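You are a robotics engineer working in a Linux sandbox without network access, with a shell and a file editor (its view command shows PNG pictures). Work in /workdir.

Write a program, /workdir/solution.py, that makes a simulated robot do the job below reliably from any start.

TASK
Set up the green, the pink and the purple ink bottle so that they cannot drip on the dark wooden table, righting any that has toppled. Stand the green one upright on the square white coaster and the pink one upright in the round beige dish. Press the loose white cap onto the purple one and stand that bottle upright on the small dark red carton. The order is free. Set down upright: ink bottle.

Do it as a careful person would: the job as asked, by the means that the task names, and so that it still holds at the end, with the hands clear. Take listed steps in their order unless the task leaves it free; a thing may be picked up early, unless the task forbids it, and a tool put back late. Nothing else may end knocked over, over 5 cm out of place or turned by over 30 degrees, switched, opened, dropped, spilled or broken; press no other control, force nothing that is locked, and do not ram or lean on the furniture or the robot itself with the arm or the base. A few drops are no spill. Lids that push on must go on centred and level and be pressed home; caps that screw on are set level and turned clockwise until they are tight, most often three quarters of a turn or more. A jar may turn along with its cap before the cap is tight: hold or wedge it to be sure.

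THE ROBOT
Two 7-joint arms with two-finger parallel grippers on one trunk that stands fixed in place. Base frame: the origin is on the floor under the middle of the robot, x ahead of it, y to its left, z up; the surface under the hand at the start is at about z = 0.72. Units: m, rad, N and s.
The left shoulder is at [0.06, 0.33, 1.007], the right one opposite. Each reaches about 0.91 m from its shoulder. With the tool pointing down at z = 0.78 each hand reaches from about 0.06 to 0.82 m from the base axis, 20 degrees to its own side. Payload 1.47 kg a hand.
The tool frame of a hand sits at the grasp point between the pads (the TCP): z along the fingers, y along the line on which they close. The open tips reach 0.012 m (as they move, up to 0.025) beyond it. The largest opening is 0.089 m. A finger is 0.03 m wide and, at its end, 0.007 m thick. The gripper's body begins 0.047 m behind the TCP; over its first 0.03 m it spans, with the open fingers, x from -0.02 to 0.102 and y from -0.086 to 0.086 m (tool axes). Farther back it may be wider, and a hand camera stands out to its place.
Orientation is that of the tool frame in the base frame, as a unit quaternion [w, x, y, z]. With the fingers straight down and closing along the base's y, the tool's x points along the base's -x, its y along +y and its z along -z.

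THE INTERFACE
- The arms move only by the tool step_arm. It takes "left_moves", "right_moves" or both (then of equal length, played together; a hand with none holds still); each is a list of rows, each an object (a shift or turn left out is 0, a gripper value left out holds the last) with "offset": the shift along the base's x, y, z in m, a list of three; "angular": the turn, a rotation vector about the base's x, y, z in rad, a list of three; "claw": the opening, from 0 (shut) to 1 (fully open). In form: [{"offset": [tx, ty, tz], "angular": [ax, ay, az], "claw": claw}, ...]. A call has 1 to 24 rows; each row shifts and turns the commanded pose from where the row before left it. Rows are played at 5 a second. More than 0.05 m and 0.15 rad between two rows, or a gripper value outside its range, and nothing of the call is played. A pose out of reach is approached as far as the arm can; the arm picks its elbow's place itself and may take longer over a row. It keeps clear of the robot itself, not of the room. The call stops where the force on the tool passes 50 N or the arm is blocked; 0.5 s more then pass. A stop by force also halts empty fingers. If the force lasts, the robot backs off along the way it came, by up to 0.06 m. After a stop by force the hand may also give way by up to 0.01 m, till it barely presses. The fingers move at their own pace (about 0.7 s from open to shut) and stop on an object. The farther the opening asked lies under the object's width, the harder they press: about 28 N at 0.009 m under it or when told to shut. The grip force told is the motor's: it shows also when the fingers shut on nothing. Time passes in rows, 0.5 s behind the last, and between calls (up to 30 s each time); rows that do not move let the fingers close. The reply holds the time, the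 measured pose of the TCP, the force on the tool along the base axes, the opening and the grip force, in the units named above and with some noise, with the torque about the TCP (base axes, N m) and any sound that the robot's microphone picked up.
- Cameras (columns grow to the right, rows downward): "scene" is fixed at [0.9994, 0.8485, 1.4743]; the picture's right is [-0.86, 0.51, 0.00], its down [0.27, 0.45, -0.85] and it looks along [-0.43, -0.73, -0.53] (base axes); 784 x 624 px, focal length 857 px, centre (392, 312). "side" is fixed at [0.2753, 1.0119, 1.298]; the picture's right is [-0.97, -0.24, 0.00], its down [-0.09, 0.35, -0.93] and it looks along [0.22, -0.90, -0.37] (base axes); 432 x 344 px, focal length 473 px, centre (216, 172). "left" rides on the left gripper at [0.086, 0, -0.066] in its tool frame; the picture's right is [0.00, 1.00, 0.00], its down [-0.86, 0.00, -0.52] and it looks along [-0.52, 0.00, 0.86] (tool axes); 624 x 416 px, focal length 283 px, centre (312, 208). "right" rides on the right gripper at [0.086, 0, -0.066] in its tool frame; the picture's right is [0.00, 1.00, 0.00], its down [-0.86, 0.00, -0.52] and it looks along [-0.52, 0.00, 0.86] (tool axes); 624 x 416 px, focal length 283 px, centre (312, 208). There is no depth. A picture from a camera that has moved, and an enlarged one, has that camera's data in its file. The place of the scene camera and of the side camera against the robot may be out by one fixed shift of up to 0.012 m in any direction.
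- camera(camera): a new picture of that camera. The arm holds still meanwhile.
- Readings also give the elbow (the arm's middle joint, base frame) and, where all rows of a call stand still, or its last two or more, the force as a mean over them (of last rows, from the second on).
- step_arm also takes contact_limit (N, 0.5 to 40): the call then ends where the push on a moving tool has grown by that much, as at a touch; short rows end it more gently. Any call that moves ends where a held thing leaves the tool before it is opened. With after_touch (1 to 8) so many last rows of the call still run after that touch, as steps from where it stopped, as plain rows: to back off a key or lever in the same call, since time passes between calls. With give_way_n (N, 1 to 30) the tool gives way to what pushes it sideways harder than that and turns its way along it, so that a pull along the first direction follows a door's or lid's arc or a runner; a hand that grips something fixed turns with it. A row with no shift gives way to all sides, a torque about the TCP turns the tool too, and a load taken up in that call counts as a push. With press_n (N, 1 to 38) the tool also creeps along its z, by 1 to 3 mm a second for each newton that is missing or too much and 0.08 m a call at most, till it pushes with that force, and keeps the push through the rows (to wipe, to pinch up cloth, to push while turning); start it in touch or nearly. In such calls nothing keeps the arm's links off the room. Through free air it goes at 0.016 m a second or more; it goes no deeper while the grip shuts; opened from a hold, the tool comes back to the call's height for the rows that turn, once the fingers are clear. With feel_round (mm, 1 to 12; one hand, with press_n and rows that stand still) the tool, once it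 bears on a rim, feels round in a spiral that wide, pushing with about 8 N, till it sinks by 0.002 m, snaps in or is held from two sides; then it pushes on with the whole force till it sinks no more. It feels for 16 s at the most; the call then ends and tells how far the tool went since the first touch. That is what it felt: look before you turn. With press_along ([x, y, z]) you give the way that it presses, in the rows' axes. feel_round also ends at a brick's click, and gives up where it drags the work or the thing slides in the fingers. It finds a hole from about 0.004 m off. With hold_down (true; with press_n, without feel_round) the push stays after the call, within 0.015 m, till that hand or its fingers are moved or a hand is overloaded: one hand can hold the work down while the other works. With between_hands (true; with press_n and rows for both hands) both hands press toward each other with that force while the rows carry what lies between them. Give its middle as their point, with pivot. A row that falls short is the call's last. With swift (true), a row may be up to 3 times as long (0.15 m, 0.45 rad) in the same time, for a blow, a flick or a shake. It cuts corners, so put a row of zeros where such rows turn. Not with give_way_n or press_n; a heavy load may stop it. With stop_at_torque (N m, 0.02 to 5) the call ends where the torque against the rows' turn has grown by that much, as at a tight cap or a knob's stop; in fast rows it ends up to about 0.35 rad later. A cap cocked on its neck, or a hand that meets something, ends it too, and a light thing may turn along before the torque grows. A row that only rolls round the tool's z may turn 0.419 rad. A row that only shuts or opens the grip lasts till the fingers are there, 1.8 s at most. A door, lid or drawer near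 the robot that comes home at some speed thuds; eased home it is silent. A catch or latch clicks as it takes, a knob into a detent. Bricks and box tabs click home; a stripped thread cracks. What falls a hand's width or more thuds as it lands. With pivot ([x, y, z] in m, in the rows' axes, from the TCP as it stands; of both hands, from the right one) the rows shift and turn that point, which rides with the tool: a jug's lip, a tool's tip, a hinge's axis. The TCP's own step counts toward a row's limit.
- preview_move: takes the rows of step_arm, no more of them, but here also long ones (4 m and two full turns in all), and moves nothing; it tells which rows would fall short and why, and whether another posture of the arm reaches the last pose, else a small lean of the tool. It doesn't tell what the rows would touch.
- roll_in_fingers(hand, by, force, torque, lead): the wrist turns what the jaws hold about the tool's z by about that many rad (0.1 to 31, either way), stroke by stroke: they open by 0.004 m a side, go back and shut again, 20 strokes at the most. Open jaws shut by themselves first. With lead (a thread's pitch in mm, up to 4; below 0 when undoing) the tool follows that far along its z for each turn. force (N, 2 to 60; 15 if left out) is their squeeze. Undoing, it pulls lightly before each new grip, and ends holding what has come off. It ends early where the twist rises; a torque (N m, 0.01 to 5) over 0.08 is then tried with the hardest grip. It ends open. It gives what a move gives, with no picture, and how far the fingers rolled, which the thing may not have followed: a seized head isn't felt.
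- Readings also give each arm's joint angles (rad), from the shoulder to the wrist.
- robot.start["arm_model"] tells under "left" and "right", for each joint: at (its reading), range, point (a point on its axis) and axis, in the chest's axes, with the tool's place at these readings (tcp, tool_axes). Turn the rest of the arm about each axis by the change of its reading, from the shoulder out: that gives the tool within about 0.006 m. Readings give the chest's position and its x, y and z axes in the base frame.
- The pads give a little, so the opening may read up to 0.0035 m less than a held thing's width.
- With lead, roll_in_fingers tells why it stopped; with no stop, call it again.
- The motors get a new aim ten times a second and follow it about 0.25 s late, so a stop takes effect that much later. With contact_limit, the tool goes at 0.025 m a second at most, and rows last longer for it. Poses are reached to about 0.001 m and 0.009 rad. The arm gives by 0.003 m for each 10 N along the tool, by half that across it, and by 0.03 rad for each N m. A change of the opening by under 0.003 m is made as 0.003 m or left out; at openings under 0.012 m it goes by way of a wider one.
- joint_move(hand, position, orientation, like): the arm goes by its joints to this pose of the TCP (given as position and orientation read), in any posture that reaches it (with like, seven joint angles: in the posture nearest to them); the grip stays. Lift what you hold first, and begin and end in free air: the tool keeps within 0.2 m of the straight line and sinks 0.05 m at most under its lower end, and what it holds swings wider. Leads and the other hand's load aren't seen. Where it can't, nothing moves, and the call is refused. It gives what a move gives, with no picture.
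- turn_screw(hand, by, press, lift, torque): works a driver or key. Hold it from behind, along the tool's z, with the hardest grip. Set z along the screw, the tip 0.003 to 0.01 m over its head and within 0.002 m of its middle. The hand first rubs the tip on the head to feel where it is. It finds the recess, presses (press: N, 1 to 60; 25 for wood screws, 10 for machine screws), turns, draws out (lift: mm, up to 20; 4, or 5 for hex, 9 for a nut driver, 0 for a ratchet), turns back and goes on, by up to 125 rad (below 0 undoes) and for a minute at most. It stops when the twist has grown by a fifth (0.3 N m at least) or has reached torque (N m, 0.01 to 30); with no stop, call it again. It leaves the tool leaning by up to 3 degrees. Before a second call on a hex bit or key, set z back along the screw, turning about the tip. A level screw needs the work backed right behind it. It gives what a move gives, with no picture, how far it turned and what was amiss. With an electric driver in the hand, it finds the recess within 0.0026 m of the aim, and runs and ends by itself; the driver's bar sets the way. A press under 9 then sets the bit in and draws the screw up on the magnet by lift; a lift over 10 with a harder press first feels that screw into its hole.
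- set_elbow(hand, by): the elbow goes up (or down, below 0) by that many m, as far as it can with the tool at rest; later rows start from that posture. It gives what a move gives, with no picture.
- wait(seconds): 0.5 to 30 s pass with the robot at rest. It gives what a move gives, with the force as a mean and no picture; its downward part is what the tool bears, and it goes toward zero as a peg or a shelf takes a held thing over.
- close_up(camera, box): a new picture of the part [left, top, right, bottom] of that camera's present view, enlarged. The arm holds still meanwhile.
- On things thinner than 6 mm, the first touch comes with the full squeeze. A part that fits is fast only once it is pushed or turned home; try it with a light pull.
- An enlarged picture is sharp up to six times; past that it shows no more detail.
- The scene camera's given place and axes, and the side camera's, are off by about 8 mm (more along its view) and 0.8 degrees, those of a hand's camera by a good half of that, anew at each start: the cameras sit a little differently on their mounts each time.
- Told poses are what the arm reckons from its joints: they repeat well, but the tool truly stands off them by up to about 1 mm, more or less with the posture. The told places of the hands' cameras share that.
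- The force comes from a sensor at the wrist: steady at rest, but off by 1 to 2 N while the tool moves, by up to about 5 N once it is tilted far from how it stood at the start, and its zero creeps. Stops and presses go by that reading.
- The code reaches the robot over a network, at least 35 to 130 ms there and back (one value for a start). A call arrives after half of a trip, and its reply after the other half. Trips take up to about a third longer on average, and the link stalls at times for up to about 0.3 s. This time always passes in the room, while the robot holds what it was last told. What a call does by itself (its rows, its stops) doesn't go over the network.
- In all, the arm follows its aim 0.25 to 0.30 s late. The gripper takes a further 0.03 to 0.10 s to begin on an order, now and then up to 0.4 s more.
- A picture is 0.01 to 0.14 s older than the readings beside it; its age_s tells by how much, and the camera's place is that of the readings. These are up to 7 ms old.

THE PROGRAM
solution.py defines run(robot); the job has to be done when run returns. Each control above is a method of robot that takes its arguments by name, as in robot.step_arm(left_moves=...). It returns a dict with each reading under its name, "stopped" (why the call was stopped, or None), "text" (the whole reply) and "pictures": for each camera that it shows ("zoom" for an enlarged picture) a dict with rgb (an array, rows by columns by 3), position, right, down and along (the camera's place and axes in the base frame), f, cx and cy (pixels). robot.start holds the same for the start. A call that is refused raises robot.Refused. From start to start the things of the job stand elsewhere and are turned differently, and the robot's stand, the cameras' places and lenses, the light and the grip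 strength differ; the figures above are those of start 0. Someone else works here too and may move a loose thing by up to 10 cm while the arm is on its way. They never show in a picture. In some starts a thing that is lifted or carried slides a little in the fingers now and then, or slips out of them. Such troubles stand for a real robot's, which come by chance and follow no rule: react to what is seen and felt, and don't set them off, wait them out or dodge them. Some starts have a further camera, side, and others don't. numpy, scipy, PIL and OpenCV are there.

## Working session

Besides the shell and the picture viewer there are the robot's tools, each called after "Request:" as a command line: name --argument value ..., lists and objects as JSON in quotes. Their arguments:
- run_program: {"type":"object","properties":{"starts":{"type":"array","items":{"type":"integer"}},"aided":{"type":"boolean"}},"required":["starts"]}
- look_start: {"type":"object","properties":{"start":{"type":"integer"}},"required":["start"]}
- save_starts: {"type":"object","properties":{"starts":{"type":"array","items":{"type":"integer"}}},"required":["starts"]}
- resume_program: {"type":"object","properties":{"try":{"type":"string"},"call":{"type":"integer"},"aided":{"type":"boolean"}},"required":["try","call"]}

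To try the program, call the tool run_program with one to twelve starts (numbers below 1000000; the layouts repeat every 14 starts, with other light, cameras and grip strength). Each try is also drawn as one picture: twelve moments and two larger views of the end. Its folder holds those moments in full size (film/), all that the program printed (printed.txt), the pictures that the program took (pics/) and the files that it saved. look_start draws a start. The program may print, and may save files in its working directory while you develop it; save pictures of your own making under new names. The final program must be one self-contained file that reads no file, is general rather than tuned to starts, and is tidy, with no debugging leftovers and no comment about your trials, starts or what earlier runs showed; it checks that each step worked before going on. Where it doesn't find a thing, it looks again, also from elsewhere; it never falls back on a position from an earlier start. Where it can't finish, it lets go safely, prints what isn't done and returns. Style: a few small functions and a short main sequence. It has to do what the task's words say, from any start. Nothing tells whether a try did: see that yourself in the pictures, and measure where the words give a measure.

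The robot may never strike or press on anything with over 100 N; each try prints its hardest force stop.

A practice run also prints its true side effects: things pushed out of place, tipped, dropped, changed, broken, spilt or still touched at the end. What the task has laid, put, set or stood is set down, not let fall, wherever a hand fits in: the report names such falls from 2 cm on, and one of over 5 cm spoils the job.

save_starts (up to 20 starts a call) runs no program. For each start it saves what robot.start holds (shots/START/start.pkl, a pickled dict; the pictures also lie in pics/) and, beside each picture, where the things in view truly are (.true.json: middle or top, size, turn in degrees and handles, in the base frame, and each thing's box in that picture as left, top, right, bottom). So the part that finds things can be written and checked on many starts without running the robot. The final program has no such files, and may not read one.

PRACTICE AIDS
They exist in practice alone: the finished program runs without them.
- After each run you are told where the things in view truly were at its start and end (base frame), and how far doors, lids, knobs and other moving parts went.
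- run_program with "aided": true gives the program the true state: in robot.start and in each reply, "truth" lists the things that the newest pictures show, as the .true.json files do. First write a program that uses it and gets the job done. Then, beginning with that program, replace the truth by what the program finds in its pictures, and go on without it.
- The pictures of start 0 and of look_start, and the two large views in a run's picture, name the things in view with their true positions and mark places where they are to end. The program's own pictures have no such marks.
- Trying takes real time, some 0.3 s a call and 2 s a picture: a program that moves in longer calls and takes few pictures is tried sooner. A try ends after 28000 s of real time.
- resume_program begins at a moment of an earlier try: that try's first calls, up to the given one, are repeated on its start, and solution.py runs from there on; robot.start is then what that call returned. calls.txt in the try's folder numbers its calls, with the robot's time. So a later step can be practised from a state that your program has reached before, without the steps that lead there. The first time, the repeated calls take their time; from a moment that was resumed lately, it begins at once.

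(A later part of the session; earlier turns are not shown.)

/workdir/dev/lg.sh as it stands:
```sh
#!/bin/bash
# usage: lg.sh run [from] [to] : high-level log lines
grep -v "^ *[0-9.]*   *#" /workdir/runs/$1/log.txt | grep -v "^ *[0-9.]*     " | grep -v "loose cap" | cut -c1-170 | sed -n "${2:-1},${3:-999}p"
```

Request:
run_program --starts '[227,228,229,230,231,232,233,235,236,237,238,239]'

```text
start 227: the program ran to its end; ended at 422 s after 401 calls; force stops 0; side effects: none; picture: runs/021_start227/film.png
truly, at the start (base frame, m): ink refill middle [0.67, 0.047, 0.79], turned -180.0 degrees; coaster blank middle [0.558, -0.106, 0.722], turned 62.0 degrees; ink refill middle [0.749, -0.026, 0.734], turned -105.0 degrees; sorting dish middle [0.514, 0.071, 0.738], turned 101.0 degrees; ink refill middle [0.483, -0.302, 0.765], turned 93.0 degrees; gems carton middle [0.746, -0.088, 0.75], turned 65.0 degrees; ink refill cap middle [0.67, 0.047, 0.841], turned -180.0 degrees; packing tape middle [0.545, 0.235, 0.744], turned 180.0 degrees; ink refill cap middle [0.58, -0.02, 0.731], turned 180.0 degrees; ink refill cap middle [0.675, -0.25, 0.825], turned 180.0 degrees; rubber stamp middle [0.69, 0.04, 0.735], turned 180.0 degrees; ink refill middle [0.675, -0.25, 0.769], turned 180.0 degrees; storage box middle [0.71, -0.25, 0.795], turned 180.0 degrees
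truly, at the end (base frame, m): ink refill middle [0.559, -0.104, 0.764], turned 150.0 degrees; coaster blank middle [0.558, -0.106, 0.722], turned 62.0 degrees; ink refill middle [0.513, 0.071, 0.77], turned -41.0 degrees; sorting dish middle [0.514, 0.071, 0.738], turned 101.0 degrees; ink refill middle [0.746, -0.086, 0.825], turned 91.0 degrees; gems carton middle [0.746, -0.088, 0.75], turned 65.0 degrees; ink refill cap middle [0.559, -0.104, 0.815], turned 150.0 degrees; packing tape middle [0.545, 0.235, 0.744], turned 180.0 degrees; ink refill cap middle [0.513, 0.071, 0.826], turned -41.0 degrees; ink refill cap middle [0.675, -0.25, 0.825], turned 180.0 degrees; ink refill middle [0.675, -0.25, 0.769], turned 180.0 degrees; storage box middle [0.71, -0.25, 0.795], turned 180.0 degrees; file folder middle [0.701, 0.541, 0.903], turned -133.0 degrees; file folder middle [0.701, 0.54, 0.897], turned -133.0 degrees; ring binder middle [0.699, 0.541, 0.869], turned -133.0 degrees; file folder middle [0.715, 0.545, 0.908], turned -133.0 degrees
All three bottles stand in their places and the purple one is capped.

start 228: the program ran to its end; ended at 594 s after 595 calls; force stops 0; side effects: none; picture: runs/021_start228/film.png
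truly, at the start (base frame, m): ink refill middle [0.62, 0.147, 0.79], turned -180.0 degrees; coaster blank middle [0.658, -0.016, 0.722], turned 9.0 degrees; ink refill middle [0.7, 0.076, 0.734], turned -100.0 degrees; sorting dish middle [0.479, 0.186, 0.738], turned 59.0 degrees; ink refill middle [0.437, -0.127, 0.765], turned -175.0 degrees; gems carton middle [0.791, 0.127, 0.75], turned 36.0 degrees; ink refill cap middle [0.62, 0.147, 0.841], turned -180.0 degrees; ink refill cap middle [0.53, 0.08, 0.731], turned 180.0 degrees; packing tape middle [0.495, 0.335, 0.744], turned 180.0 degrees; rubber stamp middle [0.64, 0.14, 0.735], turned 180.0 degrees; ink refill cap middle [0.625, -0.15, 0.825], turned 180.0 degrees; ink refill middle [0.625, -0.15, 0.769], turned 180.0 degrees; storage box middle [0.66, -0.15, 0.795], turned 180.0 degrees; paper pad middle [0.764, 0.269, 0.75], turned 179.0 degrees; paper pad middle [0.76, 0.273, 0.738], turned 178.0 degrees; ink refill cap middle [0.756, 0.066, 0.734], turned -100.0 degrees
truly, at the end (base frame, m): ink refill middle [0.658, -0.016, 0.764], turned -180.0 degrees; coaster blank middle [0.658, -0.016, 0.722], turned 9.0 degrees; ink refill middle [0.479, 0.185, 0.77], turned -34.0 degrees; sorting dish middle [0.479, 0.186, 0.738], turned 59.0 degrees; ink refill middle [0.817, 0.146, 0.825], turned -75.0 degrees; gems carton middle [0.82, 0.146, 0.75], turned 32.0 degrees; ink refill cap middle [0.479, 0.185, 0.826], turned -34.0 degrees; packing tape middle [0.495, 0.335, 0.744], turned 180.0 degrees; ink refill cap middle [0.625, -0.15, 0.825], turned 180.0 degrees; ink refill middle [0.625, -0.15, 0.769], turned 180.0 degrees; storage box middle [0.66, -0.15, 0.795], turned 180.0 degrees; rubber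 stamp middle [0.64, 0.14, 0.735], turned 180.0 degrees; ink refill cap middle [0.658, -0.016, 0.815], turned -180.0 degrees; ink refill cap middle [0.817, 0.146, 0.881], turned -80.0 degrees; paper pad middle [0.765, 0.272, 0.75], turned 180.0 degrees; file folder middle [0.651, 0.641, 0.903], turned -133.0 degrees
Looking again: the carton is not where it was
Looking again: the left hand was stopped: stopped in row 3 (left hand): the force on the tool changed by as much as was asked; the commanded pose now lies on the row's line, as far along as the tool got
Looking again: the left hand was stopped: stopped in row 3 (left hand): the force on the tool changed by as much as was asked; the commanded pose now lies on the row's line, as far along as the tool got
All three bottles stand in their places and the purple one is capped.

start 229: the program ran to its end; ended at 1020 s after 778 calls; force stops 0; side effects: ink refill/cap tipped; picture: runs/021_start229/film.png
truly, at the start (base frame, m): ink refill middle [0.67, 0.047, 0.79], turned -180.0 degrees; coaster blank middle [0.708, -0.128, 0.722], turned -179.0 degrees; ink refill middle [0.701, -0.017, 0.734], turned -123.0 degrees; sorting dish middle [0.54, 0.09, 0.738], turned 180.0 degrees; ink refill middle [0.572, -0.113, 0.765], turned -176.0 degrees; gems carton middle [0.799, 0.027, 0.75], turned -91.0 degrees; ink refill cap middle [0.675, -0.25, 0.825], turned 180.0 degrees; packing tape middle [0.545, 0.235, 0.744], turned 180.0 degrees; ink refill cap middle [0.67, 0.047, 0.841], turned -180.0 degrees; ink refill middle [0.675, -0.25, 0.769], turned 180.0 degrees; storage box middle [0.71, -0.25, 0.795], turned 180.0 degrees; ink refill cap middle [0.58, -0.02, 0.731], turned 180.0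 degrees; rubber stamp middle [0.69, 0.04, 0.735], turned 180.0 degrees; lid middle [0.835, -0.24, 0.814], turned 180.0 degrees
truly, at the end (base frame, m): ink refill middle [0.705, -0.125, 0.764], turned 165.0 degrees; coaster blank middle [0.708, -0.128, 0.722], turned -179.0 degrees; ink refill middle [0.542, 0.091, 0.77], turned -36.0 degrees; sorting dish middle [0.54, 0.09, 0.738], turned 180.0 degrees; ink refill middle [0.572, -0.113, 0.765], turned -176.0 degrees; gems carton middle [0.799, 0.027, 0.75], turned -91.0 degrees; ink refill cap middle [0.542, 0.091, 0.826], turned -36.0 degrees; packing tape middle [0.545, 0.235, 0.744], turned 180.0 degrees; ink refill cap middle [0.675, -0.25, 0.825], turned 180.0 degrees; ink refill middle [0.675, -0.25, 0.769], turned 180.0 degrees; storage box middle [0.71, -0.25, 0.795], turned 180.0 degrees; ink refill cap middle [0.627, -0.176, 0.727], turned 35.0 degrees; ink refill cap middle [0.705, -0.125, 0.815], turned 165.0 degrees; file folder middle [0.701, 0.541, 0.903], turned -133.0 degrees; file folder middle [0.701, 0.54, 0.897], turned -133.0 degrees; ring binder middle [0.699, 0.541, 0.869], turned -133.0 degrees
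Looking again: the cap is not where it was
Looking again: the cap is not where it was
Looking again: no safe move is in sight
Looking again: no safe move is in sight
Looking again: no safe move is in sight
Looking again: no safe move is in sight
Looking again: no safe move is in sight
Looking again: no safe move is in sight
Looking again: no safe move is in sight
Looking again: no safe move is in sight
Looking again: no safe move is in sight
Looking again: no safe move is in sight
Looking again: no safe move is in sight
Looking again: no safe move is in sight
Looking again: no safe move is in sight
Looking again: no safe move is in sight
Not done: purple, cap

start 230: the program ran to its end; ended at 357 s after 349 calls; force stops 0; side effects: none; picture: runs/021_start230/film.png
truly, at the start (base frame, m): ink refill middle [0.62, 0.047, 0.79], turned -180.0 degrees; coaster blank middle [0.547, -0.108, 0.722], turned -82.0 degrees; ink refill middle [0.608, -0.055, 0.734], turned -122.0 degrees; sorting dish middle [0.509, 0.086, 0.738], turned 2.0 degrees; ink refill middle [0.476, -0.019, 0.765], turned 158.0 degrees; gems carton middle [0.759, -0.016, 0.75], turned -156.0 degrees; ink refill cap middle [0.625, -0.25, 0.825], turned 180.0 degrees; ink refill cap middle [0.62, 0.047, 0.841], turned -180.0 degrees; packing tape middle [0.495, 0.235, 0.744], turned 180.0 degrees; ink refill middle [0.625, -0.25, 0.769], turned 180.0 degrees; ink refill cap middle [0.53, -0.02, 0.731], turned 180.0 degrees; storage box middle [0.66, -0.25, 0.795], turned 180.0 degrees; ink refill cap middle [0.655, -0.085, 0.734], turned -122.0 degrees; rubber stamp middle [0.64, 0.04, 0.735], turned 180.0 degrees; lid middle [0.785, -0.24, 0.814], turned 180.0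 degrees; button jar middle [0.785, -0.24, 0.769], turned 180.0 degrees
truly, at the end (base frame, m): ink refill middle [0.549, -0.108, 0.764], turned 150.0 degrees; coaster blank middle [0.547, -0.108, 0.722], turned -82.0 degrees; ink refill middle [0.509, 0.086, 0.77], turned -126.0 degrees; sorting dish middle [0.509, 0.086, 0.738], turned 2.0 degrees; ink refill middle [0.758, -0.017, 0.825], turned 98.0 degrees; gems carton middle [0.759, -0.016, 0.75], turned -156.0 degrees; ink refill cap middle [0.625, -0.25, 0.825], turned 180.0 degrees; packing tape middle [0.495, 0.235, 0.744], turned 180.0 degrees; ink refill cap middle [0.509, 0.086, 0.826], turned -126.0 degrees; ink refill cap middle [0.549, -0.108, 0.815], turned 150.0 degrees; ink refill middle [0.625, -0.25, 0.769], turned 180.0 degrees; storage box middle [0.66, -0.25, 0.795], turned 180.0 degrees; file folder middle [0.651, 0.541, 0.903], turned -133.0 degrees; file folder middle [0.651, 0.54, 0.897], turned -133.0 degrees; ring binder middle [0.649, 0.541, 0.869], turned -133.0 degrees; file folder middle [0.665, 0.545, 0.908], turned -133.0 degrees
All three bottles stand in their places and the purple one is capped.

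start 231: the program ran to its end; ended at 419 s after 425 calls; force stops 0; side effects: none; picture: runs/021_start231/film.png
truly, at the start (base frame, m): ink refill middle [0.62, 0.097, 0.79], turned -180.0 degrees; coaster blank middle [0.467, -0.085, 0.722], turned 61.0 degrees; ink refill middle [0.697, 0.007, 0.734], turned 83.0 degrees; sorting dish middle [0.49, 0.14, 0.738], turned 180.0 degrees; ink refill middle [0.551, -0.198, 0.765], turned 83.0 degrees; gems carton middle [0.747, -0.055, 0.75], turned -15.0 degrees; ink refill cap middle [0.625, -0.2, 0.825], turned 180.0 degrees; ink refill cap middle [0.62, 0.097, 0.841], turned -180.0 degrees; ink refill middle [0.625, -0.2, 0.769], turned 180.0 degrees; storage box middle [0.66, -0.2, 0.795], turned 180.0 degrees; packing tape middle [0.495, 0.285, 0.744], turned 180.0 degrees; ink refill cap middle [0.53, 0.03, 0.731], turned 180.0 degrees; rubber stamp middle [0.64, 0.09, 0.735], turned 180.0 degrees; lid middle [0.785, -0.19, 0.814], turned 180.0 degrees
truly, at the end (base frame, m): ink refill middle [0.468, -0.086, 0.764], turned 166.0 degrees; coaster blank middle [0.467, -0.085, 0.722], turned 61.0 degrees; ink refill middle [0.492, 0.14, 0.77], turned 10.0 degrees; sorting dish middle [0.49, 0.14, 0.738], turned 180.0 degrees; ink refill middle [0.746, -0.055, 0.825], turned 84.0 degrees; gems carton middle [0.747, -0.055, 0.75], turned -15.0 degrees; ink refill cap middle [0.492, 0.14, 0.826], turned 10.0 degrees; ink refill cap middle [0.625, -0.2, 0.825], turned 180.0 degrees; packing tape middle [0.495, 0.285, 0.744], turned 180.0 degrees; ink refill cap middle [0.468, -0.086, 0.815], turned 166.0 degrees; ink refill middle [0.625, -0.2, 0.769], turned 180.0 degrees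; storage box middle [0.66, -0.2, 0.795], turned 180.0 degrees; file folder middle [0.651, 0.591, 0.903], turned -133.0 degrees; file folder middle [0.651, 0.59, 0.897], turned -133.0 degrees; ring binder middle [0.649, 0.591, 0.869], turned -133.0 degrees; file folder middle [0.665, 0.595, 0.908], turned -133.0 degrees
truly, parts that move: clamp lamp power switch slides from 0 (shut) to 14 (open) mm: 0 at the start, 0 to 0 on the way, 0 at the end
All three bottles stand in their places and the purple one is capped.

start 232: the program ran to its end; ended at 501 s after 456 calls; force stops 0; side effects: none; picture: runs/021_start232/film.png
truly, at the start (base frame, m): ink refill middle [0.62, 0.097, 0.79], turned -180.0 degrees; coaster blank middle [0.587, -0.071, 0.722], turned -80.0 degrees; ink refill middle [0.697, 0.007, 0.734], turned 85.0 degrees; sorting dish middle [0.44, 0.128, 0.738], turned -103.0 degrees; ink refill middle [0.434, -0.163, 0.765], turned 154.0 degrees; gems carton middle [0.703, -0.043, 0.75], turned 175.0 degrees; ink refill cap middle [0.62, 0.097, 0.841], turned -180.0 degrees; packing tape middle [0.495, 0.285, 0.744], turned 180.0 degrees; ink refill cap middle [0.625, -0.2, 0.825], turned 180.0 degrees; rubber stamp middle [0.64, 0.09, 0.735], turned 180.0 degrees; ink refill cap middle [0.53, 0.03, 0.731], turned 180.0 degrees; ink refill middle [0.625, -0.2, 0.769], turned 180.0 degrees; storage box middle [0.66, -0.2, 0.795], turned 180.0 degrees; paper pad middle [0.764, 0.219, 0.75], turned 179.0 degrees; paper pad middle [0.76, 0.223, 0.738], turned 178.0 degrees; paper pad middle [0.762, 0.223, 0.726], turned -180.0 degrees
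truly, at the end (base frame, m): ink refill middle [0.587, -0.072, 0.764], turned 151.0 degrees; coaster blank middle [0.587, -0.071, 0.722], turned -80.0 degrees; ink refill middle [0.44, 0.126, 0.77], turned 25.0 degrees; sorting dish middle [0.44, 0.128, 0.738], turned -103.0 degrees; ink refill middle [0.702, -0.044, 0.825], turned 169.0 degrees; gems carton middle [0.703, -0.044, 0.75], turned 175.0 degrees; ink refill cap middle [0.44, 0.126, 0.826], turned 25.0 degrees; ink refill cap middle [0.625, -0.2, 0.825], turned 180.0 degrees; packing tape middle [0.495, 0.285, 0.744], turned 180.0 degrees; ink refill middle [0.625, -0.2, 0.769], turned 180.0 degrees; storage box middle [0.66, -0.2, 0.795], turned 180.0 degrees; ink refill cap middle [0.587, -0.072, 0.815], turned 151.0 degrees; file folder middle [0.651, 0.591, 0.903], turned -133.0 degrees; ink refill cap middle [0.702, -0.044, 0.881], turned -165.0 degrees; file folder middle [0.651, 0.59, 0.897], turned -133.0 degrees; ring binder middle [0.649, 0.591, 0.869], turned -133.0 degrees
All three bottles stand in their places and the purple one is capped.

start 233: the program ran to its end; ended at 405 s after 407 calls; force stops 0; side effects: none; picture: runs/021_start233/film.png
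truly, at the start (base frame, m): ink refill middle [0.62, 0.147, 0.79], turned -180.0 degrees; coaster blank middle [0.5, 0.002, 0.722], turned -85.0 degrees; ink refill middle [0.684, 0.064, 0.734], turned 76.0 degrees; sorting dish middle [0.469, 0.19, 0.738], turned -32.0 degrees; ink refill middle [0.574, 0.016, 0.765], turned 3.0 degrees; gems carton middle [0.801, 0.089, 0.75], turned 92.0 degrees; ink refill cap middle [0.625, -0.15, 0.825], turned 180.0 degrees; ink refill cap middle [0.62, 0.148, 0.841], turned -180.0 degrees; ink refill middle [0.625, -0.15, 0.769], turned 180.0 degrees; storage box middle [0.66, -0.15, 0.795], turned 180.0 degrees; packing tape middle [0.495, 0.335, 0.744], turned 180.0 degrees; ink refill cap middle [0.53, 0.08, 0.731], turned 180.0 degrees; lid middle [0.785, -0.14, 0.814], turned 180.0 degrees; rubber stamp middle [0.64, 0.14, 0.735], turned 180.0 degrees; button jar middle [0.785, -0.14, 0.769], turned -180.0 degrees; ink refill cap middle [0.739, 0.05, 0.734], turned 76.0 degrees
truly, at the end (base frame, m): ink refill middle [0.499, 0.002, 0.764], turned 165.0 degrees; coaster blank middle [0.5, 0.002, 0.722], turned -85.0 degrees; ink refill middle [0.47, 0.192, 0.77], turned 8.0 degrees; sorting dish middle [0.469, 0.19, 0.738], turned -32.0 degrees; ink refill middle [0.801, 0.088, 0.825], turned -13.0 degrees; gems carton middle [0.801, 0.089, 0.75], turned 92.0 degrees; ink refill cap middle [0.47, 0.192, 0.826], turned 8.0 degrees; packing tape middle [0.495, 0.335, 0.744], turned 180.0 degrees; ink refill cap middle [0.625, -0.15, 0.825], turned 180.0 degrees; ink refill middle [0.625, -0.15, 0.769], turned 180.0 degrees; storage box middle [0.66, -0.15, 0.795], turned 180.0 degrees; ink refill cap middle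 [0.499, 0.002, 0.815], turned 165.0 degrees; rubber stamp middle [0.64, 0.14, 0.735], turned -180.0 degrees; paper pad middle [0.764, 0.27, 0.75], turned 179.0 degrees; lid middle [0.785, -0.14, 0.814], turned 180.0 degrees; ring binder middle [0.649, 0.641, 0.869], turned -133.0 degrees
All three bottles stand in their places and the purple one is capped.

start 235: the program ran to its end; ended at 480 s after 459 calls; force stops 0; side effects: none; picture: runs/021_start235/film.png
truly, at the start (base frame, m): ink refill middle [0.62, 0.097, 0.79], turned -180.0 degrees; coaster blank middle [0.447, -0.107, 0.722], turned 106.0 degrees; ink refill middle [0.607, 0.006, 0.734], turned 67.0 degrees; sorting dish middle [0.474, 0.132, 0.738], turned -1.0 degrees; ink refill middle [0.614, -0.035, 0.765], turned -86.0 degrees; gems carton middle [0.751, 0.034, 0.75], turned -68.0 degrees; packing tape middle [0.495, 0.285, 0.744], turned 180.0 degrees; ink refill cap middle [0.62, 0.097, 0.841], turned -180.0 degrees; ink refill cap middle [0.625, -0.2, 0.825], turned 180.0 degrees; ink refill cap middle [0.53, 0.03, 0.731], turned 180.0 degrees; ink refill middle [0.625, -0.2, 0.769], turned 180.0 degrees; storage box middle [0.66, -0.2, 0.795], turned 180.0 degrees; rubber stamp middle [0.64, 0.09, 0.735], turned 180.0 degrees
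truly, at the end (base frame, m): ink refill middle [0.448, -0.107, 0.764], turned 136.0 degrees; coaster blank middle [0.447, -0.107, 0.722], turned 106.0 degrees; ink refill middle [0.475, 0.131, 0.77], turned 127.0 degrees; sorting dish middle [0.474, 0.132, 0.738], turned -1.0 degrees; ink refill middle [0.751, 0.035, 0.825], turned -86.0 degrees; gems carton middle [0.751, 0.034, 0.75], turned -68.0 degrees; ink refill cap middle [0.475, 0.131, 0.826], turned 127.0 degrees; ink refill cap middle [0.448, -0.107, 0.815], turned 136.0 degrees; ink refill cap middle [0.625, -0.2, 0.825], turned 180.0 degrees; packing tape middle [0.495, 0.285, 0.744], turned 180.0 degrees; ink refill middle [0.625, -0.2, 0.769], turned 180.0 degrees; storage box middle [0.66, -0.2, 0.795], turned 180.0 degrees; file folder middle [0.651, 0.591, 0.903], turned -133.0 degrees; file folder middle [0.651, 0.59, 0.897], turned -133.0 degrees; ring binder middle [0.649, 0.591, 0.869], turned -133.0 degrees; file folder middle [0.665, 0.595, 0.908], turned -133.0 degrees
Looking again: the green left the fingers
All three bottles stand in their places and the purple one is capped.

start 236: the program ran to its end; ended at 600 s after 593 calls; force stops 0; side effects: none; picture: runs/021_start236/film.png
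truly, at the start (base frame, m): ink refill middle [0.62, 0.047, 0.79], turned -180.0 degrees; coaster blank middle [0.634, -0.099, 0.722], turned -78.0 degrees; ink refill middle [0.698, -0.037, 0.734], turned 81.0 degrees; sorting dish middle [0.526, 0.097, 0.738], turned -46.0 degrees; ink refill middle [0.477, -0.126, 0.765], turned -19.0 degrees; gems carton middle [0.775, -0.089, 0.75], turned -63.0 degrees; ink refill cap middle [0.625, -0.25, 0.825], turned 180.0 degrees; packing tape middle [0.495, 0.235, 0.744], turned 180.0 degrees; ink refill cap middle [0.62, 0.047, 0.841], turned -180.0 degrees; ink refill middle [0.625, -0.25, 0.769], turned 180.0 degrees; storage box middle [0.66, -0.25, 0.795], turned 180.0 degrees; ink refill cap middle [0.53, -0.02, 0.731], turned 180.0 degrees; rubber stamp middle [0.64, 0.04, 0.735], turned 180.0 degrees; lid middle [0.785, -0.24, 0.814], turned 180.0 degrees; paper pad middle [0.764, 0.169, 0.75], turned 179.0 degrees; paper pad middle [0.76, 0.173, 0.738], turned 178.0 degrees
truly, at the end (base frame, m): ink refill middle [0.63, -0.1, 0.764], turned -179.0 degrees; coaster blank middle [0.634, -0.099, 0.722], turned -78.0 degrees; ink refill middle [0.529, 0.097, 0.77], turned -24.0 degrees; sorting dish middle [0.526, 0.097, 0.738], turned -46.0 degrees; ink refill middle [0.774, -0.089, 0.825], turned -16.0 degrees; gems carton middle [0.775, -0.09, 0.75], turned -63.0 degrees; ink refill cap middle [0.625, -0.25, 0.825], turned 180.0 degrees; ink refill cap middle [0.529, 0.097, 0.826], turned -24.0 degrees; packing tape middle [0.495, 0.235, 0.744], turned 180.0 degrees; ink refill middle [0.625, -0.25, 0.769], turned 180.0 degrees; storage box middle [0.66, -0.25, 0.795], turned 180.0 degrees; ink refill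 cap middle [0.63, -0.1, 0.815], turned -179.0 degrees; file folder middle [0.651, 0.541, 0.903], turned -133.0 degrees; file folder middle [0.651, 0.54, 0.897], turned -133.0 degrees; ring binder middle [0.649, 0.541, 0.869], turned -133.0 degrees; file folder middle [0.665, 0.545, 0.908], turned -133.0 degrees
Looking again: the right hand was stopped: stopped in row 1 (right hand): the force on the tool changed by as much as was asked; the commanded pose now lies on the row's line, as far along as the tool got
Looking again: the right hand was stopped: stopped in row 1 (right hand): the force on the tool changed by as much as was asked; the commanded pose now lies on the row's line, as far along as the tool got
Looking again: the right hand was stopped: stopped in row 1 (right hand): the force on the tool changed by as much as was asked; the commanded pose now lies on the row's line, as far along as the tool got
All three bottles stand in their places and the purple one is capped.

start 237: the program ran to its end; ended at 480 s after 459 calls; force stops 0; side effects: none; picture: runs/021_start237/film.png
truly, at the start (base frame, m): ink refill middle [0.62, 0.147, 0.79], turned -180.0 degrees; coaster blank middle [0.476, -0.031, 0.722], turned 10.0 degrees; ink refill middle [0.694, 0.039, 0.734], turned 80.0 degrees; sorting dish middle [0.477, 0.172, 0.738], turned -55.0 degrees; ink refill middle [0.44, -0.152, 0.765], turned -136.0 degrees; gems carton middle [0.669, -0.024, 0.75], turned 152.0 degrees; ink refill cap middle [0.62, 0.147, 0.841], turned -180.0 degrees; packing tape middle [0.495, 0.335, 0.744], turned 180.0 degrees; ink refill cap middle [0.625, -0.15, 0.825], turned 180.0 degrees; ink refill cap middle [0.53, 0.08, 0.731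], turned 180.0 degrees; ink refill middle [0.625, -0.15, 0.769], turned 180.0 degrees; rubber stamp middle [0.64, 0.14, 0.735], turned 180.0 degrees; storage box middle [0.66, -0.15, 0.795], turned 180.0 degrees; paper pad middle [0.764, 0.269, 0.75], turned 179.0 degrees; paper pad middle [0.76, 0.273, 0.738], turned 178.0 degrees; paper pad middle [0.762, 0.273, 0.726], turned -180.0 degrees
truly, at the end (base frame, m): ink refill middle [0.476, -0.031, 0.764], turned 151.0 degrees; coaster blank middle [0.476, -0.031, 0.722], turned 10.0 degrees; ink refill middle [0.48, 0.172, 0.77], turned 125.0 degrees; sorting dish middle [0.477, 0.172, 0.738], turned -55.0 degrees; ink refill middle [0.67, -0.025, 0.825], turned -106.0 degrees; gems carton middle [0.669, -0.024, 0.75], turned 152.0 degrees; ink refill cap middle [0.48, 0.172, 0.826], turned 125.0 degrees; packing tape middle [0.495, 0.335, 0.744], turned 180.0 degrees; ink refill cap middle [0.625, -0.15, 0.825], turned 180.0 degrees; ink refill cap middle [0.476, -0.031, 0.815], turned 151.0 degrees; ink refill middle [0.625, -0.15, 0.769], turned 180.0 degrees; storage box middle [0.66, -0.15, 0.795], turned 180.0 degrees; ink refill cap middle [0.67, -0.025, 0.881], turned -144.0 degrees; rubber stamp middle [0.64, 0.14, 0.735], turned 180.0 degrees; paper pad middle [0.764, 0.269, 0.75], turned 179.0 degrees; lid middle [0.785, -0.14, 0.814], turned 180.0 degrees
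All three bottles stand in their places and the purple one is capped.

start 238: the program ran to its end; ended at 392 s after 399 calls; force stops 0; side effects: none; picture: runs/021_start238/film.png
truly, at the start (base frame, m): ink refill middle [0.62, 0.097, 0.79], turned -180.0 degrees; coaster blank middle [0.495, -0.184, 0.722], turned -127.0 degrees; ink refill middle [0.691, 0.017, 0.734], turned -106.0 degrees; sorting dish middle [0.471, 0.127, 0.738], turned -170.0 degrees; ink refill middle [0.622, -0.04, 0.765], turned 27.0 degrees; gems carton middle [0.798, 0.045, 0.75], turned 148.0 degrees; ink refill cap middle [0.625, -0.2, 0.825], turned 180.0 degrees; ink refill middle [0.625, -0.2, 0.769], turned 180.0 degrees; storage box middle [0.66, -0.2, 0.795], turned 180.0 degrees; ink refill cap middle [0.53, 0.03, 0.731], turned 180.0 degrees; ink refill cap middle [0.62, 0.097, 0.841], turned -180.0 degrees; packing tape middle [0.495, 0.285, 0.744], turned 180.0 degrees; lid middle [0.785, -0.19, 0.814], turned 180.0 degrees; rubber stamp middle [0.64, 0.09, 0.735], turned 180.0 degrees; button jar middle [0.785, -0.19, 0.769], turned 180.0 degrees; ink refill cap middle [0.745, 0.001, 0.734], turned -106.0 degrees
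truly, at the end (base frame, m): ink refill middle [0.497, -0.184, 0.764], turned 135.0 degrees; coaster blank middle [0.495, -0.184, 0.722], turned -127.0 degrees; ink refill middle [0.471, 0.127, 0.77], turned -46.0 degrees; sorting dish middle [0.471, 0.127, 0.738], turned -170.0 degrees; ink refill middle [0.799, 0.045, 0.825], turned 73.0 degrees; gems carton middle [0.798, 0.045, 0.75], turned 148.0 degrees; ink refill cap middle [0.497, -0.184, 0.815], turned 135.0 degrees; ink refill cap middle [0.471, 0.127, 0.826], turned -46.0 degrees; ink refill cap middle [0.625, -0.2, 0.825], turned 180.0 degrees; packing tape middle [0.495, 0.285, 0.744], turned 180.0 degrees; ink refill middle [0.625, -0.2, 0.769], turned 180.0 degrees; storage box middle [0.66, -0.2, 0.795], turned 180.0 degrees; file folder middle [0.651, 0.591, 0.903], turned -133.0 degrees; file folder middle [0.651, 0.59, 0.897], turned -133.0 degrees; ring binder middle [0.649, 0.591, 0.869], turned -133.0 degrees; file folder middle [0.665, 0.595, 0.908], turned -133.0 degrees
All three bottles stand in their places and the purple one is capped.

start 239: the program ran to its end; ended at 395 s after 413 calls; force stops 0; side effects: none; picture: runs/021_start239/film.png
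truly, at the start (base frame, m): ink refill middle [0.62, 0.097, 0.79], turned -180.0 degrees; coaster blank middle [0.521, -0.046, 0.722], turned 173.0 degrees; ink refill middle [0.676, 0.068, 0.78], turned -154.0 degrees; sorting dish middle [0.46, 0.137, 0.738], turned -121.0 degrees; ink refill middle [0.521, -0.208, 0.765], turned -134.0 degrees; gems carton middle [0.752, 0.049, 0.75], turned 148.0 degrees; ink refill cap middle [0.62, 0.097, 0.841], turned -180.0 degrees; ink refill cap middle [0.625, -0.2, 0.825], turned 180.0 degrees; ink refill middle [0.625, -0.2, 0.769], turned 180.0 degrees; storage box middle [0.66, -0.2, 0.795], turned 180.0 degrees; packing tape middle [0.495, 0.285, 0.744], turned 180.0 degrees; ink refill cap middle [0.53, 0.03, 0.731], turned 180.0 degrees; rubber stamp middle [0.64, 0.09, 0.735], turned 180.0 degrees; ink refill cap middle [0.721, 0.043, 0.802], turned -154.0 degrees; lid middle [0.785, -0.19, 0.814], turned 180.0 degrees
truly, at the end (base frame, m): ink refill middle [0.521, -0.046, 0.764], turned 165.0 degrees; coaster blank middle [0.521, -0.046, 0.722], turned 173.0 degrees; ink refill middle [0.461, 0.138, 0.77], turned 165.0 degrees; sorting dish middle [0.46, 0.137, 0.738], turned -121.0 degrees; ink refill middle [0.752, 0.049, 0.825], turned -105.0 degrees; gems carton middle [0.752, 0.049, 0.75], turned 148.0 degrees; ink refill cap middle [0.461, 0.138, 0.826], turned 165.0 degrees; ink refill cap middle [0.625, -0.2, 0.825], turned 180.0 degrees; packing tape middle [0.495, 0.285, 0.744], turned 180.0 degrees; ink refill middle [0.625, -0.2, 0.769], turned 180.0 degrees; ink refill cap middle [0.521, -0.046, 0.815], turned 165.0 degrees; storage box middle [0.66, -0.2, 0.795], turned 180.0 degrees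; file folder middle [0.651, 0.591, 0.903], turned -133.0 degrees; file folder middle [0.651, 0.59, 0.897], turned -133.0 degrees; ring binder middle [0.649, 0.591, 0.869], turned -133.0 degrees; file folder middle [0.665, 0.595, 0.908], turned -133.0 degrees
All three bottles stand in their places and the purple one is capped.
```

```bash
cd /workdir/dev && ./lg.sh 021_start229 1 70
```

```text
  45.7 SURVEY table 0.7197 undone ['pink', 'green', 'purple', 'cap']
  45.7 PLAN cap right cost 1.4 a0 h19 hd75/75 gap30/28
  45.7 taking cap right cost 1.4 a0 h19 hd75/75 gap30/28
  88.2 vacated? cap False [[0.42, 0.5], [0.14, 0.83], [0.01, 0.15]]
  88.2 refit cap p[0.581, -0.0181, 0.7197] a[0.0, 0.0, 1.0] 
  97.0 SET_DOWN
 104.7 refit purple p[0.5722, -0.1128, 0.7197] a[0.0, 0.0, 1.0] 
 113.0 refit cap p[0.5747, -0.108, 0.8097] a[0.0, 0.0, 1.0] 
 117.7 PLAN cap right cost 2.2 a-12 h19 hd75/75 gap6/30
 117.7 taking cap right cost 2.2 a-12 h19 hd75/75 gap6/30
 128.3 refit cap p[0.5744, -0.1071, 0.8097] a[0.0, 0.0, 1.0] 
 133.8 SET_DOWN
 138.4 refit purple p[0.572, -0.1125, 0.7197] a[0.0, 0.0, 1.0] 
 147.4 vacated? cap True [[0.86, 0.0], [0.39, 0.06], [0.07, 0.0]]
 147.4 PRINT Looking again: the cap is not where it was
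 147.4 BACK_OFF
 190.2 SURVEY table 0.7197 undone ['pink', 'green', 'purple', 'cap']
 190.2 PLAN cap right cost 31.7 a60 h7 hd124/124 gap-8/30
 190.2 PLAN pink right cost 4.4 a88 h64 hd-32/59 gap11/30
 190.2 taking pink right cost 4.4 a88 h64 hd-32/59 gap11/30
 223.8 vacated? cap False [[0.51, 0.44], [0.0, 0.12], [0.01, 0.93]]
 223.8 refit pink p[0.6636, 0.0068, 0.7343] a[0.83, -0.55, -0.02] 
 228.3 vacated? cap False [[0.5, 0.47], [0.0, 0.0], [0.0, 0.88]]
 229.8 SET_DOWN
 239.9 vacated? cap True [[0.52, 0.45], [0.0, 0.0], [0.0, 0.24]]
 239.9 PRINT Looking again: the cap is not where it was
 239.9 BACK_OFF
 248.1 SURVEY table 0.7197 undone ['pink', 'green', 'purple', 'cap']
 248.1 SET_DOWN
 264.1 refit dish p[0.5404, 0.0912, 0.7197] a[0.0, 0.0, 1.0] 
 264.1 gain 0.049 [1.5, 1.5, -0.4] deg 1
 264.1 load pink p[0.5418, 0.089, 0.7744] a[0.0, 0.0, 1.0]  
 275.1 refit pink p[0.5435, 0.0921, 0.7247] a[0.0, 0.0, 1.0] 
 288.7 PLAN cap right cost 31.7 a60 h7 hd124/124 gap-8/30
 288.7 PLAN green left cost 2.1 a-35 h65 hd120/104 gap23/23
 288.7 taking green left cost 2.1 a-35 h65 hd120/104 gap23/23
 310.4 refit green p[0.6707, 0.0463, 0.748] a[0.0, 0.0, 1.0] 
 316.1 SET_DOWN
 328.5 refit coaster p[0.7088, -0.1299, 0.7197] a[0.0, 0.0, 1.0] 
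 328.5 gain 0.181 [0.6, -2.3, 3.5] deg 1
 328.5 load green p[0.7103, -0.132, 0.7536] a[-0.01, 0.02, 1.0]  CHANGED [-3.0, 0.0, -2.2]
 334.9 refit green p[0.7082, -0.1327, 0.7237] a[0.0, 0.0, 1.0] 
 346.2 PLAN cap right cost 31.7 a60 h7 hd124/124 gap-8/30
 346.2 EASE_OUT
 346.2 PRINT Looking again: no safe move is in sight
 346.2 BACK_OFF
 387.6 SURVEY table 0.7197 undone ['green', 'purple', 'cap']
 387.6 PLAN cap right cost 30.1 a88 h17 hd127/75 gap-7/19
 387.6 EASE_OUT
 387.6 PRINT Looking again: no safe move is in sight
 387.6 BACK_OFF
 436.7 SURVEY table 0.7197 undone ['green', 'purple', 'cap']
 436.7 PLAN cap right cost 31.7 a88 h17 hd125/75 gap-8/19
 436.7 EASE_OUT
 436.7 PRINT Looking again: no safe move is in sight
 436.7 BACK_OFF
 487.3 SURVEY table 0.7197 undone ['green', 'purple', 'cap']
 487.3 PLAN cap right cost 83.2 a88 h17 hd123/75 gap-12/19
 487.3 EASE_OUT
 487.3 PRINT Looking again: no safe move is in sight
 487.3 BACK_OFF
 540.5 SURVEY table 0.7197 undone ['purple', 'cap']
 540.5 PLAN cap right cost 32.2 a88 h17 hd125/75 gap-8/20
 540.5 EASE_OUT
 540.5 PRINT Looking again: no safe move is in sight
 540.5 BACK_OFF
 594.8 SURVEY table 0.7197 undone ['purple', 'cap']
 594.8 PLAN cap left cost 84.7 a-60 h7 hd-56/-56 gap-12/29
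 594.8 EASE_OUT
 594.8 PRINT Looking again: no safe move is in sight
```

View /workdir/runs/021_start229/film.png

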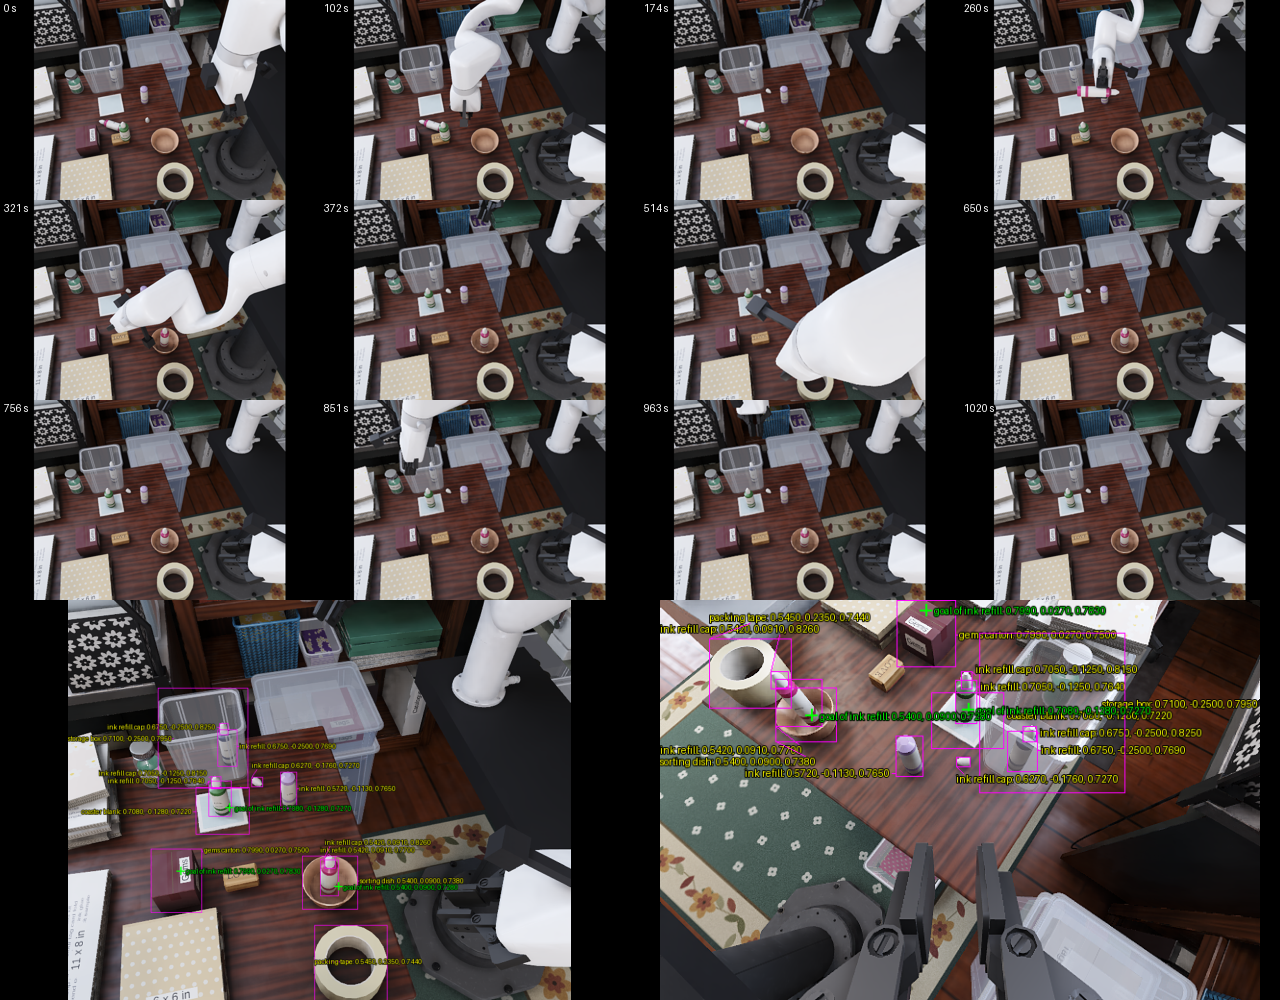

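```bash
cd /workdir/dev && awk '$1+0>=44 && $1+0<=150' /workdir/runs/021_start229/log.txt | cut -c1-210; ls /workdir/runs/021_start229 | head -60
```

```text
  44.2   #38 joint r 0 [0.4497, -0.2893, 1.0295] F [0.4, -0.2, 0.5] w 0.0196 q [-0.5, -0.8, 0.3, 2.7, 1.2, 0.9, -1.5] dq 0.00 el [-0.08, -0.23, 1.25]  
  45.7 loose cap cap p[0.5816, -0.0213, 0.7197] a[0.0, 0.0, 1.0]  merit 0.80
  45.7 SURVEY table 0.7197 undone ['pink', 'green', 'purple', 'cap']
  45.7     green p[0.6703, 0.0468, 0.7483] a[0.0, 0.0, 1.0]  merit 0.62
  45.7     pink p[0.6637, 0.0055, 0.7341] a[0.84, -0.54, -0.01]  merit 0.57
  45.7     purple p[0.5731, -0.1135, 0.7197] a[0.0, 0.0, 1.0]  merit 0.78
  45.7     coaster p[0.708, -0.1293, 0.7197] a[0.0, 0.0, 1.0]  merit 0.82
  45.7     dish p[0.5419, 0.0891, 0.7197] a[0.0, 0.0, 1.0]  merit 0.87
  45.7     carton p[0.7999, 0.0258, 0.7197] a[0.0, 0.0, 1.0]  merit 0.58
  45.7     cap p[0.5816, -0.0213, 0.7197] a[0.0, 0.0, 1.0]  merit 0.80
  45.7 PLAN cap right cost 1.4 a0 h19 hd75/75 gap30/28
  45.7 taking cap right cost 1.4 a0 h19 hd75/75 gap30/28
  45.7   #41 joint r 0 [0.5158, -0.1561, 0.9945] F [0.3, 0.0, 0.2] w 0.0196 q [-0.2, -0.1, 0.4, 2.2, 0.6, 1.0, -1.2] dq 0.01 el [0.08, -0.32, 1.3]  
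  78.2   #42 joint r 0 [0.5811, -0.0211, 0.9593] F [-0.1, 0.1, 0.5] w 0.0196 q [0.3, 0.5, 0.3, 1.4, -0.1, 1.2, -0.7] dq 0.00 el [0.23, -0.26, 1.24]  
  79.8   #43 step_ r 1 [0.5816, -0.0213, 0.9596] F [0.0, -0.3, 0.2] w 0.0366 q [0.3, 0.5, 0.3, 1.4, -0.1, 1.2, -0.7]  el [0.23, -0.26, 1.24]  
  81.6   #47 step_ r 5 [0.5814, -0.0209, 0.8167] F [0.1, -0.2, 0.1] w 0.0366 q [0.3, 0.6, 0.2, 1.6, -0.2, 0.9, -0.7]  el [0.26, -0.25, 1.21]  
  88.2 vacated? cap False [[0.42, 0.5], [0.14, 0.83], [0.01, 0.15]]
  88.2 refit cap p[0.581, -0.0181, 0.7197] a[0.0, 0.0, 1.0] 
  88.2   #54 step_ r 1 [0.5818, -0.0186, 0.8022] F [0.5, -0.6, 0.5] w 0.0366 q [0.4, 0.7, 0.2, 1.6, -0.2, 0.9, -0.7]  el [0.26, -0.24, 1.21]  
  89.6   #55 step_ r 2 [0.5806, -0.018, 0.7463] F [0.5, -0.1, 0.4] w 0.0366 q [0.4, 0.8, 0.2, 1.6, -0.2, 0.8, -0.6]  el [0.28, -0.23, 1.18]  
  92.4   #56 step_ r 2 [0.5804, -0.018, 0.7464] F [0.3, -0.1, 0.2] w 0.0366 q [0.4, 0.8, 0.2, 1.6, -0.2, 0.8, -0.6]  el [0.28, -0.23, 1.18]  
  93.4   #57 step_ r 2 [0.5805, -0.0181, 0.7464] F [0.6, -0.3, 0.4] w 0.0366 q [0.4, 0.8, 0.2, 1.6, -0.2, 0.8, -0.6]  el [0.28, -0.23, 1.18]  
  94.4   #58 step_ r 2 [0.5815, -0.0182, 0.7474] F [0.1, -0.1, 0.4] w 0.0366 q [0.4, 0.8, 0.2, 1.6, -0.2, 0.8, -0.6]  el [0.28, -0.23, 1.18]  
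  95.4   #62 step_ r 1 [0.5814, -0.0182, 0.7473] F [0.2, -0.3, 0.4] w 0.0155 q [0.4, 0.8, 0.2, 1.6, -0.2, 0.8, -0.6]  el [0.28, -0.23, 1.18]  
  97.0 SET_DOWN
  97.0   #63 step_ r 1 [0.5811, -0.0182, 0.7785] F [0.5, -0.5, 0.5] w 0.0155 q [0.4, 0.7, 0.2, 1.6, -0.2, 0.8, -0.7]  el [0.27, -0.24, 1.2]  
 101.3   #67 joint r 0 [0.577, -0.0664, 0.8573] F [0.4, -0.5, 0.6] w 0.0155 q [0.2, 0.5, 0.4, 1.7, -0.2, 1.0, -0.7] dq 0.00 el [0.24, -0.28, 1.24]  
 102.7   #71 joint r 0 [0.573, -0.1116, 0.8622] F [0.4, 0.0, 0.2] w 0.0155 q [0.1, 0.4, 0.3, 1.8, -0.2, 0.9, -0.8] dq 0.01 el [0.22, -0.29, 1.25]  
 104.7 refit purple p[0.5722, -0.1128, 0.7197] a[0.0, 0.0, 1.0] 
 104.7   #78 step_ r 1 [0.5727, -0.1146, 0.8452] F [0.4, 0.0, 0.5] w 0.0155 q [0.1, 0.4, 0.3, 1.8, -0.2, 0.9, -0.8]  el [0.23, -0.29, 1.25]  
 107.4   #79 step_ r 2 [0.5719, -0.1132, 0.845] F [0.3, 0.1, 0.3] w 0.0155 q [0.1, 0.4, 0.3, 1.8, -0.2, 0.9, -0.8]  el [0.23, -0.29, 1.25]  
 108.4   #80 step_ r 16 [0.5718, -0.1131, 0.8386] F [0.9, 0.0, 0.6] w 0.0155 q [0.1, 0.4, 0.3, 1.9, -0.2, 0.9, -0.8]  el [0.23, -0.29, 1.25]  stopped in row 8 (right hand): the force on the tool changed by as m
 110.5   #84 step_ r 1 [0.5718, -0.113, 0.8386] F [0.9, 0.0, 0.1] w 0.0363 q [0.1, 0.4, 0.3, 1.9, -0.2, 0.9, -0.8]  el [0.23, -0.29, 1.25]  
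 111.8   #85 step_ r 3 [0.5715, -0.1141, 0.9083] F [0.4, -0.2, 0.4] w 0.0363 q [0.1, 0.3, 0.3, 1.8, -0.1, 1.0, -0.8]  el [0.2, -0.3, 1.27]  
 113.0 refit cap p[0.5747, -0.108, 0.8097] a[0.0, 0.0, 1.0] 
 113.0   #92 step_ r 2 [0.5718, -0.1131, 0.9593] F [0.3, -0.3, -0.2] w 0.0363 q [0.1, 0.3, 0.3, 1.7, -0.1, 1.2, -0.8]  el [0.19, -0.3, 1.27]  
 114.6   #93 joint r 0 [0.5105, -0.2018, 0.9944] F [0.5, -0.4, 0.2] w 0.0363 q [-0.3, -0.2, 0.4, 2.2, 0.5, 1.0, -1.2] dq 0.05 el [0.07, -0.31, 1.3]  
 116.1   #94 joint r 0 [0.4495, -0.2903, 1.0297] F [0.8, -0.5, 0.5] w 0.0363 q [-0.5, -0.8, 0.3, 2.7, 1.2, 0.8, -1.5] dq 0.05 el [-0.08, -0.24, 1.25]  
 117.7 PLAN cap right cost 2.2 a-12 h19 hd75/75 gap6/30
 117.7 taking cap right cost 2.2 a-12 h19 hd75/75 gap6/30
 117.7   #95 joint r 0 [0.493, -0.223, 1.0052] F [0.6, -0.4, 0.4] w 0.0363 q [-0.0, -0.3, 0.0, 2.3, 0.6, 1.0, -1.3] dq 0.01 el [0.03, -0.33, 1.3]  
 120.0   #96 joint r 0 [0.5363, -0.1554, 0.9833] F [0.1, -0.1, 0.4] w 0.0363 q [-0.2, 0.1, 0.5, 1.9, 0.2, 1.2, -1.0] dq 0.01 el [0.15, -0.32, 1.29]  
 121.3   #97 joint r 0 [0.5791, -0.09, 0.9601] F [0.6, -0.5, 0.3] w 0.0363 q [0.3, 0.5, 0.3, 1.4, -0.3, 1.4, -0.7] dq 0.01 el [0.23, -0.26, 1.24]  
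 123.5   #98 step_ r 1 [0.5795, -0.0889, 0.9601] F [0.3, -0.4, 0.1] w 0.0255 q [0.3, 0.5, 0.3, 1.4, -0.3, 1.4, -0.7]  el [0.23, -0.26, 1.24]  
 125.3   #102 step_ r 2 [0.5804, -0.0895, 0.9068] F [-0.2, -0.6, 0.7] w 0.0255 q [0.3, 0.5, 0.3, 1.5, -0.3, 1.3, -0.7]  el [0.24, -0.26, 1.23]  
 128.3 refit cap p[0.5744, -0.1071, 0.8097] a[0.0, 0.0, 1.0] 
 128.3   #109 step_ r 1 [0.5783, -0.0918, 0.8939] F [0.3, -0.4, 0.3] w 0.0255 q [0.3, 0.5, 0.3, 1.5, -0.3, 1.3, -0.7]  el [0.24, -0.26, 1.23]  
 129.7   #110 step_ r 2 [0.5758, -0.1027, 0.839] F [0.2, -0.2, 0.6] w 0.0255 q [0.3, 0.6, 0.3, 1.6, -0.3, 1.1, -0.6]  el [0.25, -0.26, 1.23]  
 132.5   #114 step_ r 1 [0.5758, -0.1024, 0.8391] F [0.4, 0.0, 0.7] w 0.0155 q [0.3, 0.6, 0.3, 1.6, -0.3, 1.1, -0.6]  el [0.25, -0.26, 1.23]  
 133.8 SET_DOWN
 133.8   #115 step_ r 1 [0.5755, -0.1026, 0.8692] F [0.4, -0.3, 0.2] w 0.0155 q [0.3, 0.5, 0.3, 1.6, -0.3, 1.2, -0.7]  el [0.24, -0.27, 1.23]  
 136.5   #119 joint r 0 [0.5732, -0.1083, 0.8637] F [0.6, -0.3, 0.5] w 0.0155 q [0.3, 0.5, 0.2, 1.6, -0.3, 1.2, -0.7] dq 0.01 el [0.24, -0.26, 1.24]  
 138.4 refit purple p[0.572, -0.1125, 0.7197] a[0.0, 0.0, 1.0] 
 138.4   #126 step_ r 1 [0.5734, -0.1082, 0.8475] F [0.3, 0.0, 0.1] w 0.0155 q [0.3, 0.5, 0.2, 1.6, -0.3, 1.1, -0.7]  el [0.24, -0.26, 1.23]  
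 140.4   #127 step_ r 2 [0.5736, -0.1069, 0.8474] F [0.0, -0.1, 0.1] w 0.0155 q [0.3, 0.5, 0.2, 1.6, -0.3, 1.1, -0.7]  el [0.24, -0.26, 1.23]  
 141.4   #128 step_ r 2 [0.5731, -0.1078, 0.8474] F [0.5, -0.1, 0.5] w 0.0155 q [0.3, 0.5, 0.2, 1.6, -0.3, 1.1, -0.7]  el [0.24, -0.26, 1.23]  
 142.4   #129 step_ r 16 [0.5732, -0.1077, 0.8378] F [0.7, -0.4, 0.9] w 0.0155 q [0.3, 0.6, 0.2, 1.7, -0.3, 1.1, -0.7]  el [0.24, -0.26, 1.23]  stopped in row 10 (right hand): the force on the tool changed by a
 145.0   #133 step_ r 1 [0.5732, -0.1077, 0.8377] F [0.5, -0.4, 0.5] w 0.0363 q [0.3, 0.6, 0.2, 1.7, -0.3, 1.1, -0.7]  el [0.24, -0.26, 1.23]  
 146.2   #134 step_ r 2 [0.5763, -0.0935, 0.9055] F [0.6, -0.4, 0.8] w 0.0363 q [0.3, 0.5, 0.2, 1.5, -0.3, 1.3, -0.7]  el [0.23, -0.26, 1.24]  
 147.4 vacated? cap True [[0.86, 0.0], [0.39, 0.06], [0.07, 0.0]]
 147.4 PRINT Looking again: the cap is not where it was
 147.4 BACK_OFF
 147.4   #138 step_ r 2 [0.5772, -0.0937, 0.9601] F [0.1, -0.5, -0.3] w 0.0363 q [0.3, 0.5, 0.2, 1.4, -0.2, 1.4, -0.7]  el [0.23, -0.26, 1.24]  
 148.7   #139 joint r 0 [0.5345, -0.1588, 0.9832] F [0.7, -0.3, 0.2] w 0.0363 q [-0.2, 0.1, 0.5, 1.9, 0.2, 1.2, -1.0] dq 0.04 el [0.15, -0.32, 1.29]  
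calls.txt
d040_survey.pkl
d053_look.pkl
d077_look.pkl
d091_look.pkl
d108_look.pkl
d125_look.pkl
d137_vacated.pkl
d176_survey.pkl
d193_look.pkl
d207_vacated.pkl
d217_survey.pkl
d243_look.pkl
d259_look.pkl
d283_look.pkl
d312_look.pkl
d325_look.pkl
d367_survey.pkl
d401_survey.pkl
d435_survey.pkl
d469_survey.pkl
d503_survey.pkl
d538_survey.pkl
d571_survey.pkl
d606_survey.pkl
d639_survey.pkl
d673_survey.pkl
d708_survey.pkl
d743_survey.pkl
d778_survey.pkl
film
film.png
log.txt
pics
printed.txt
solution.py
```

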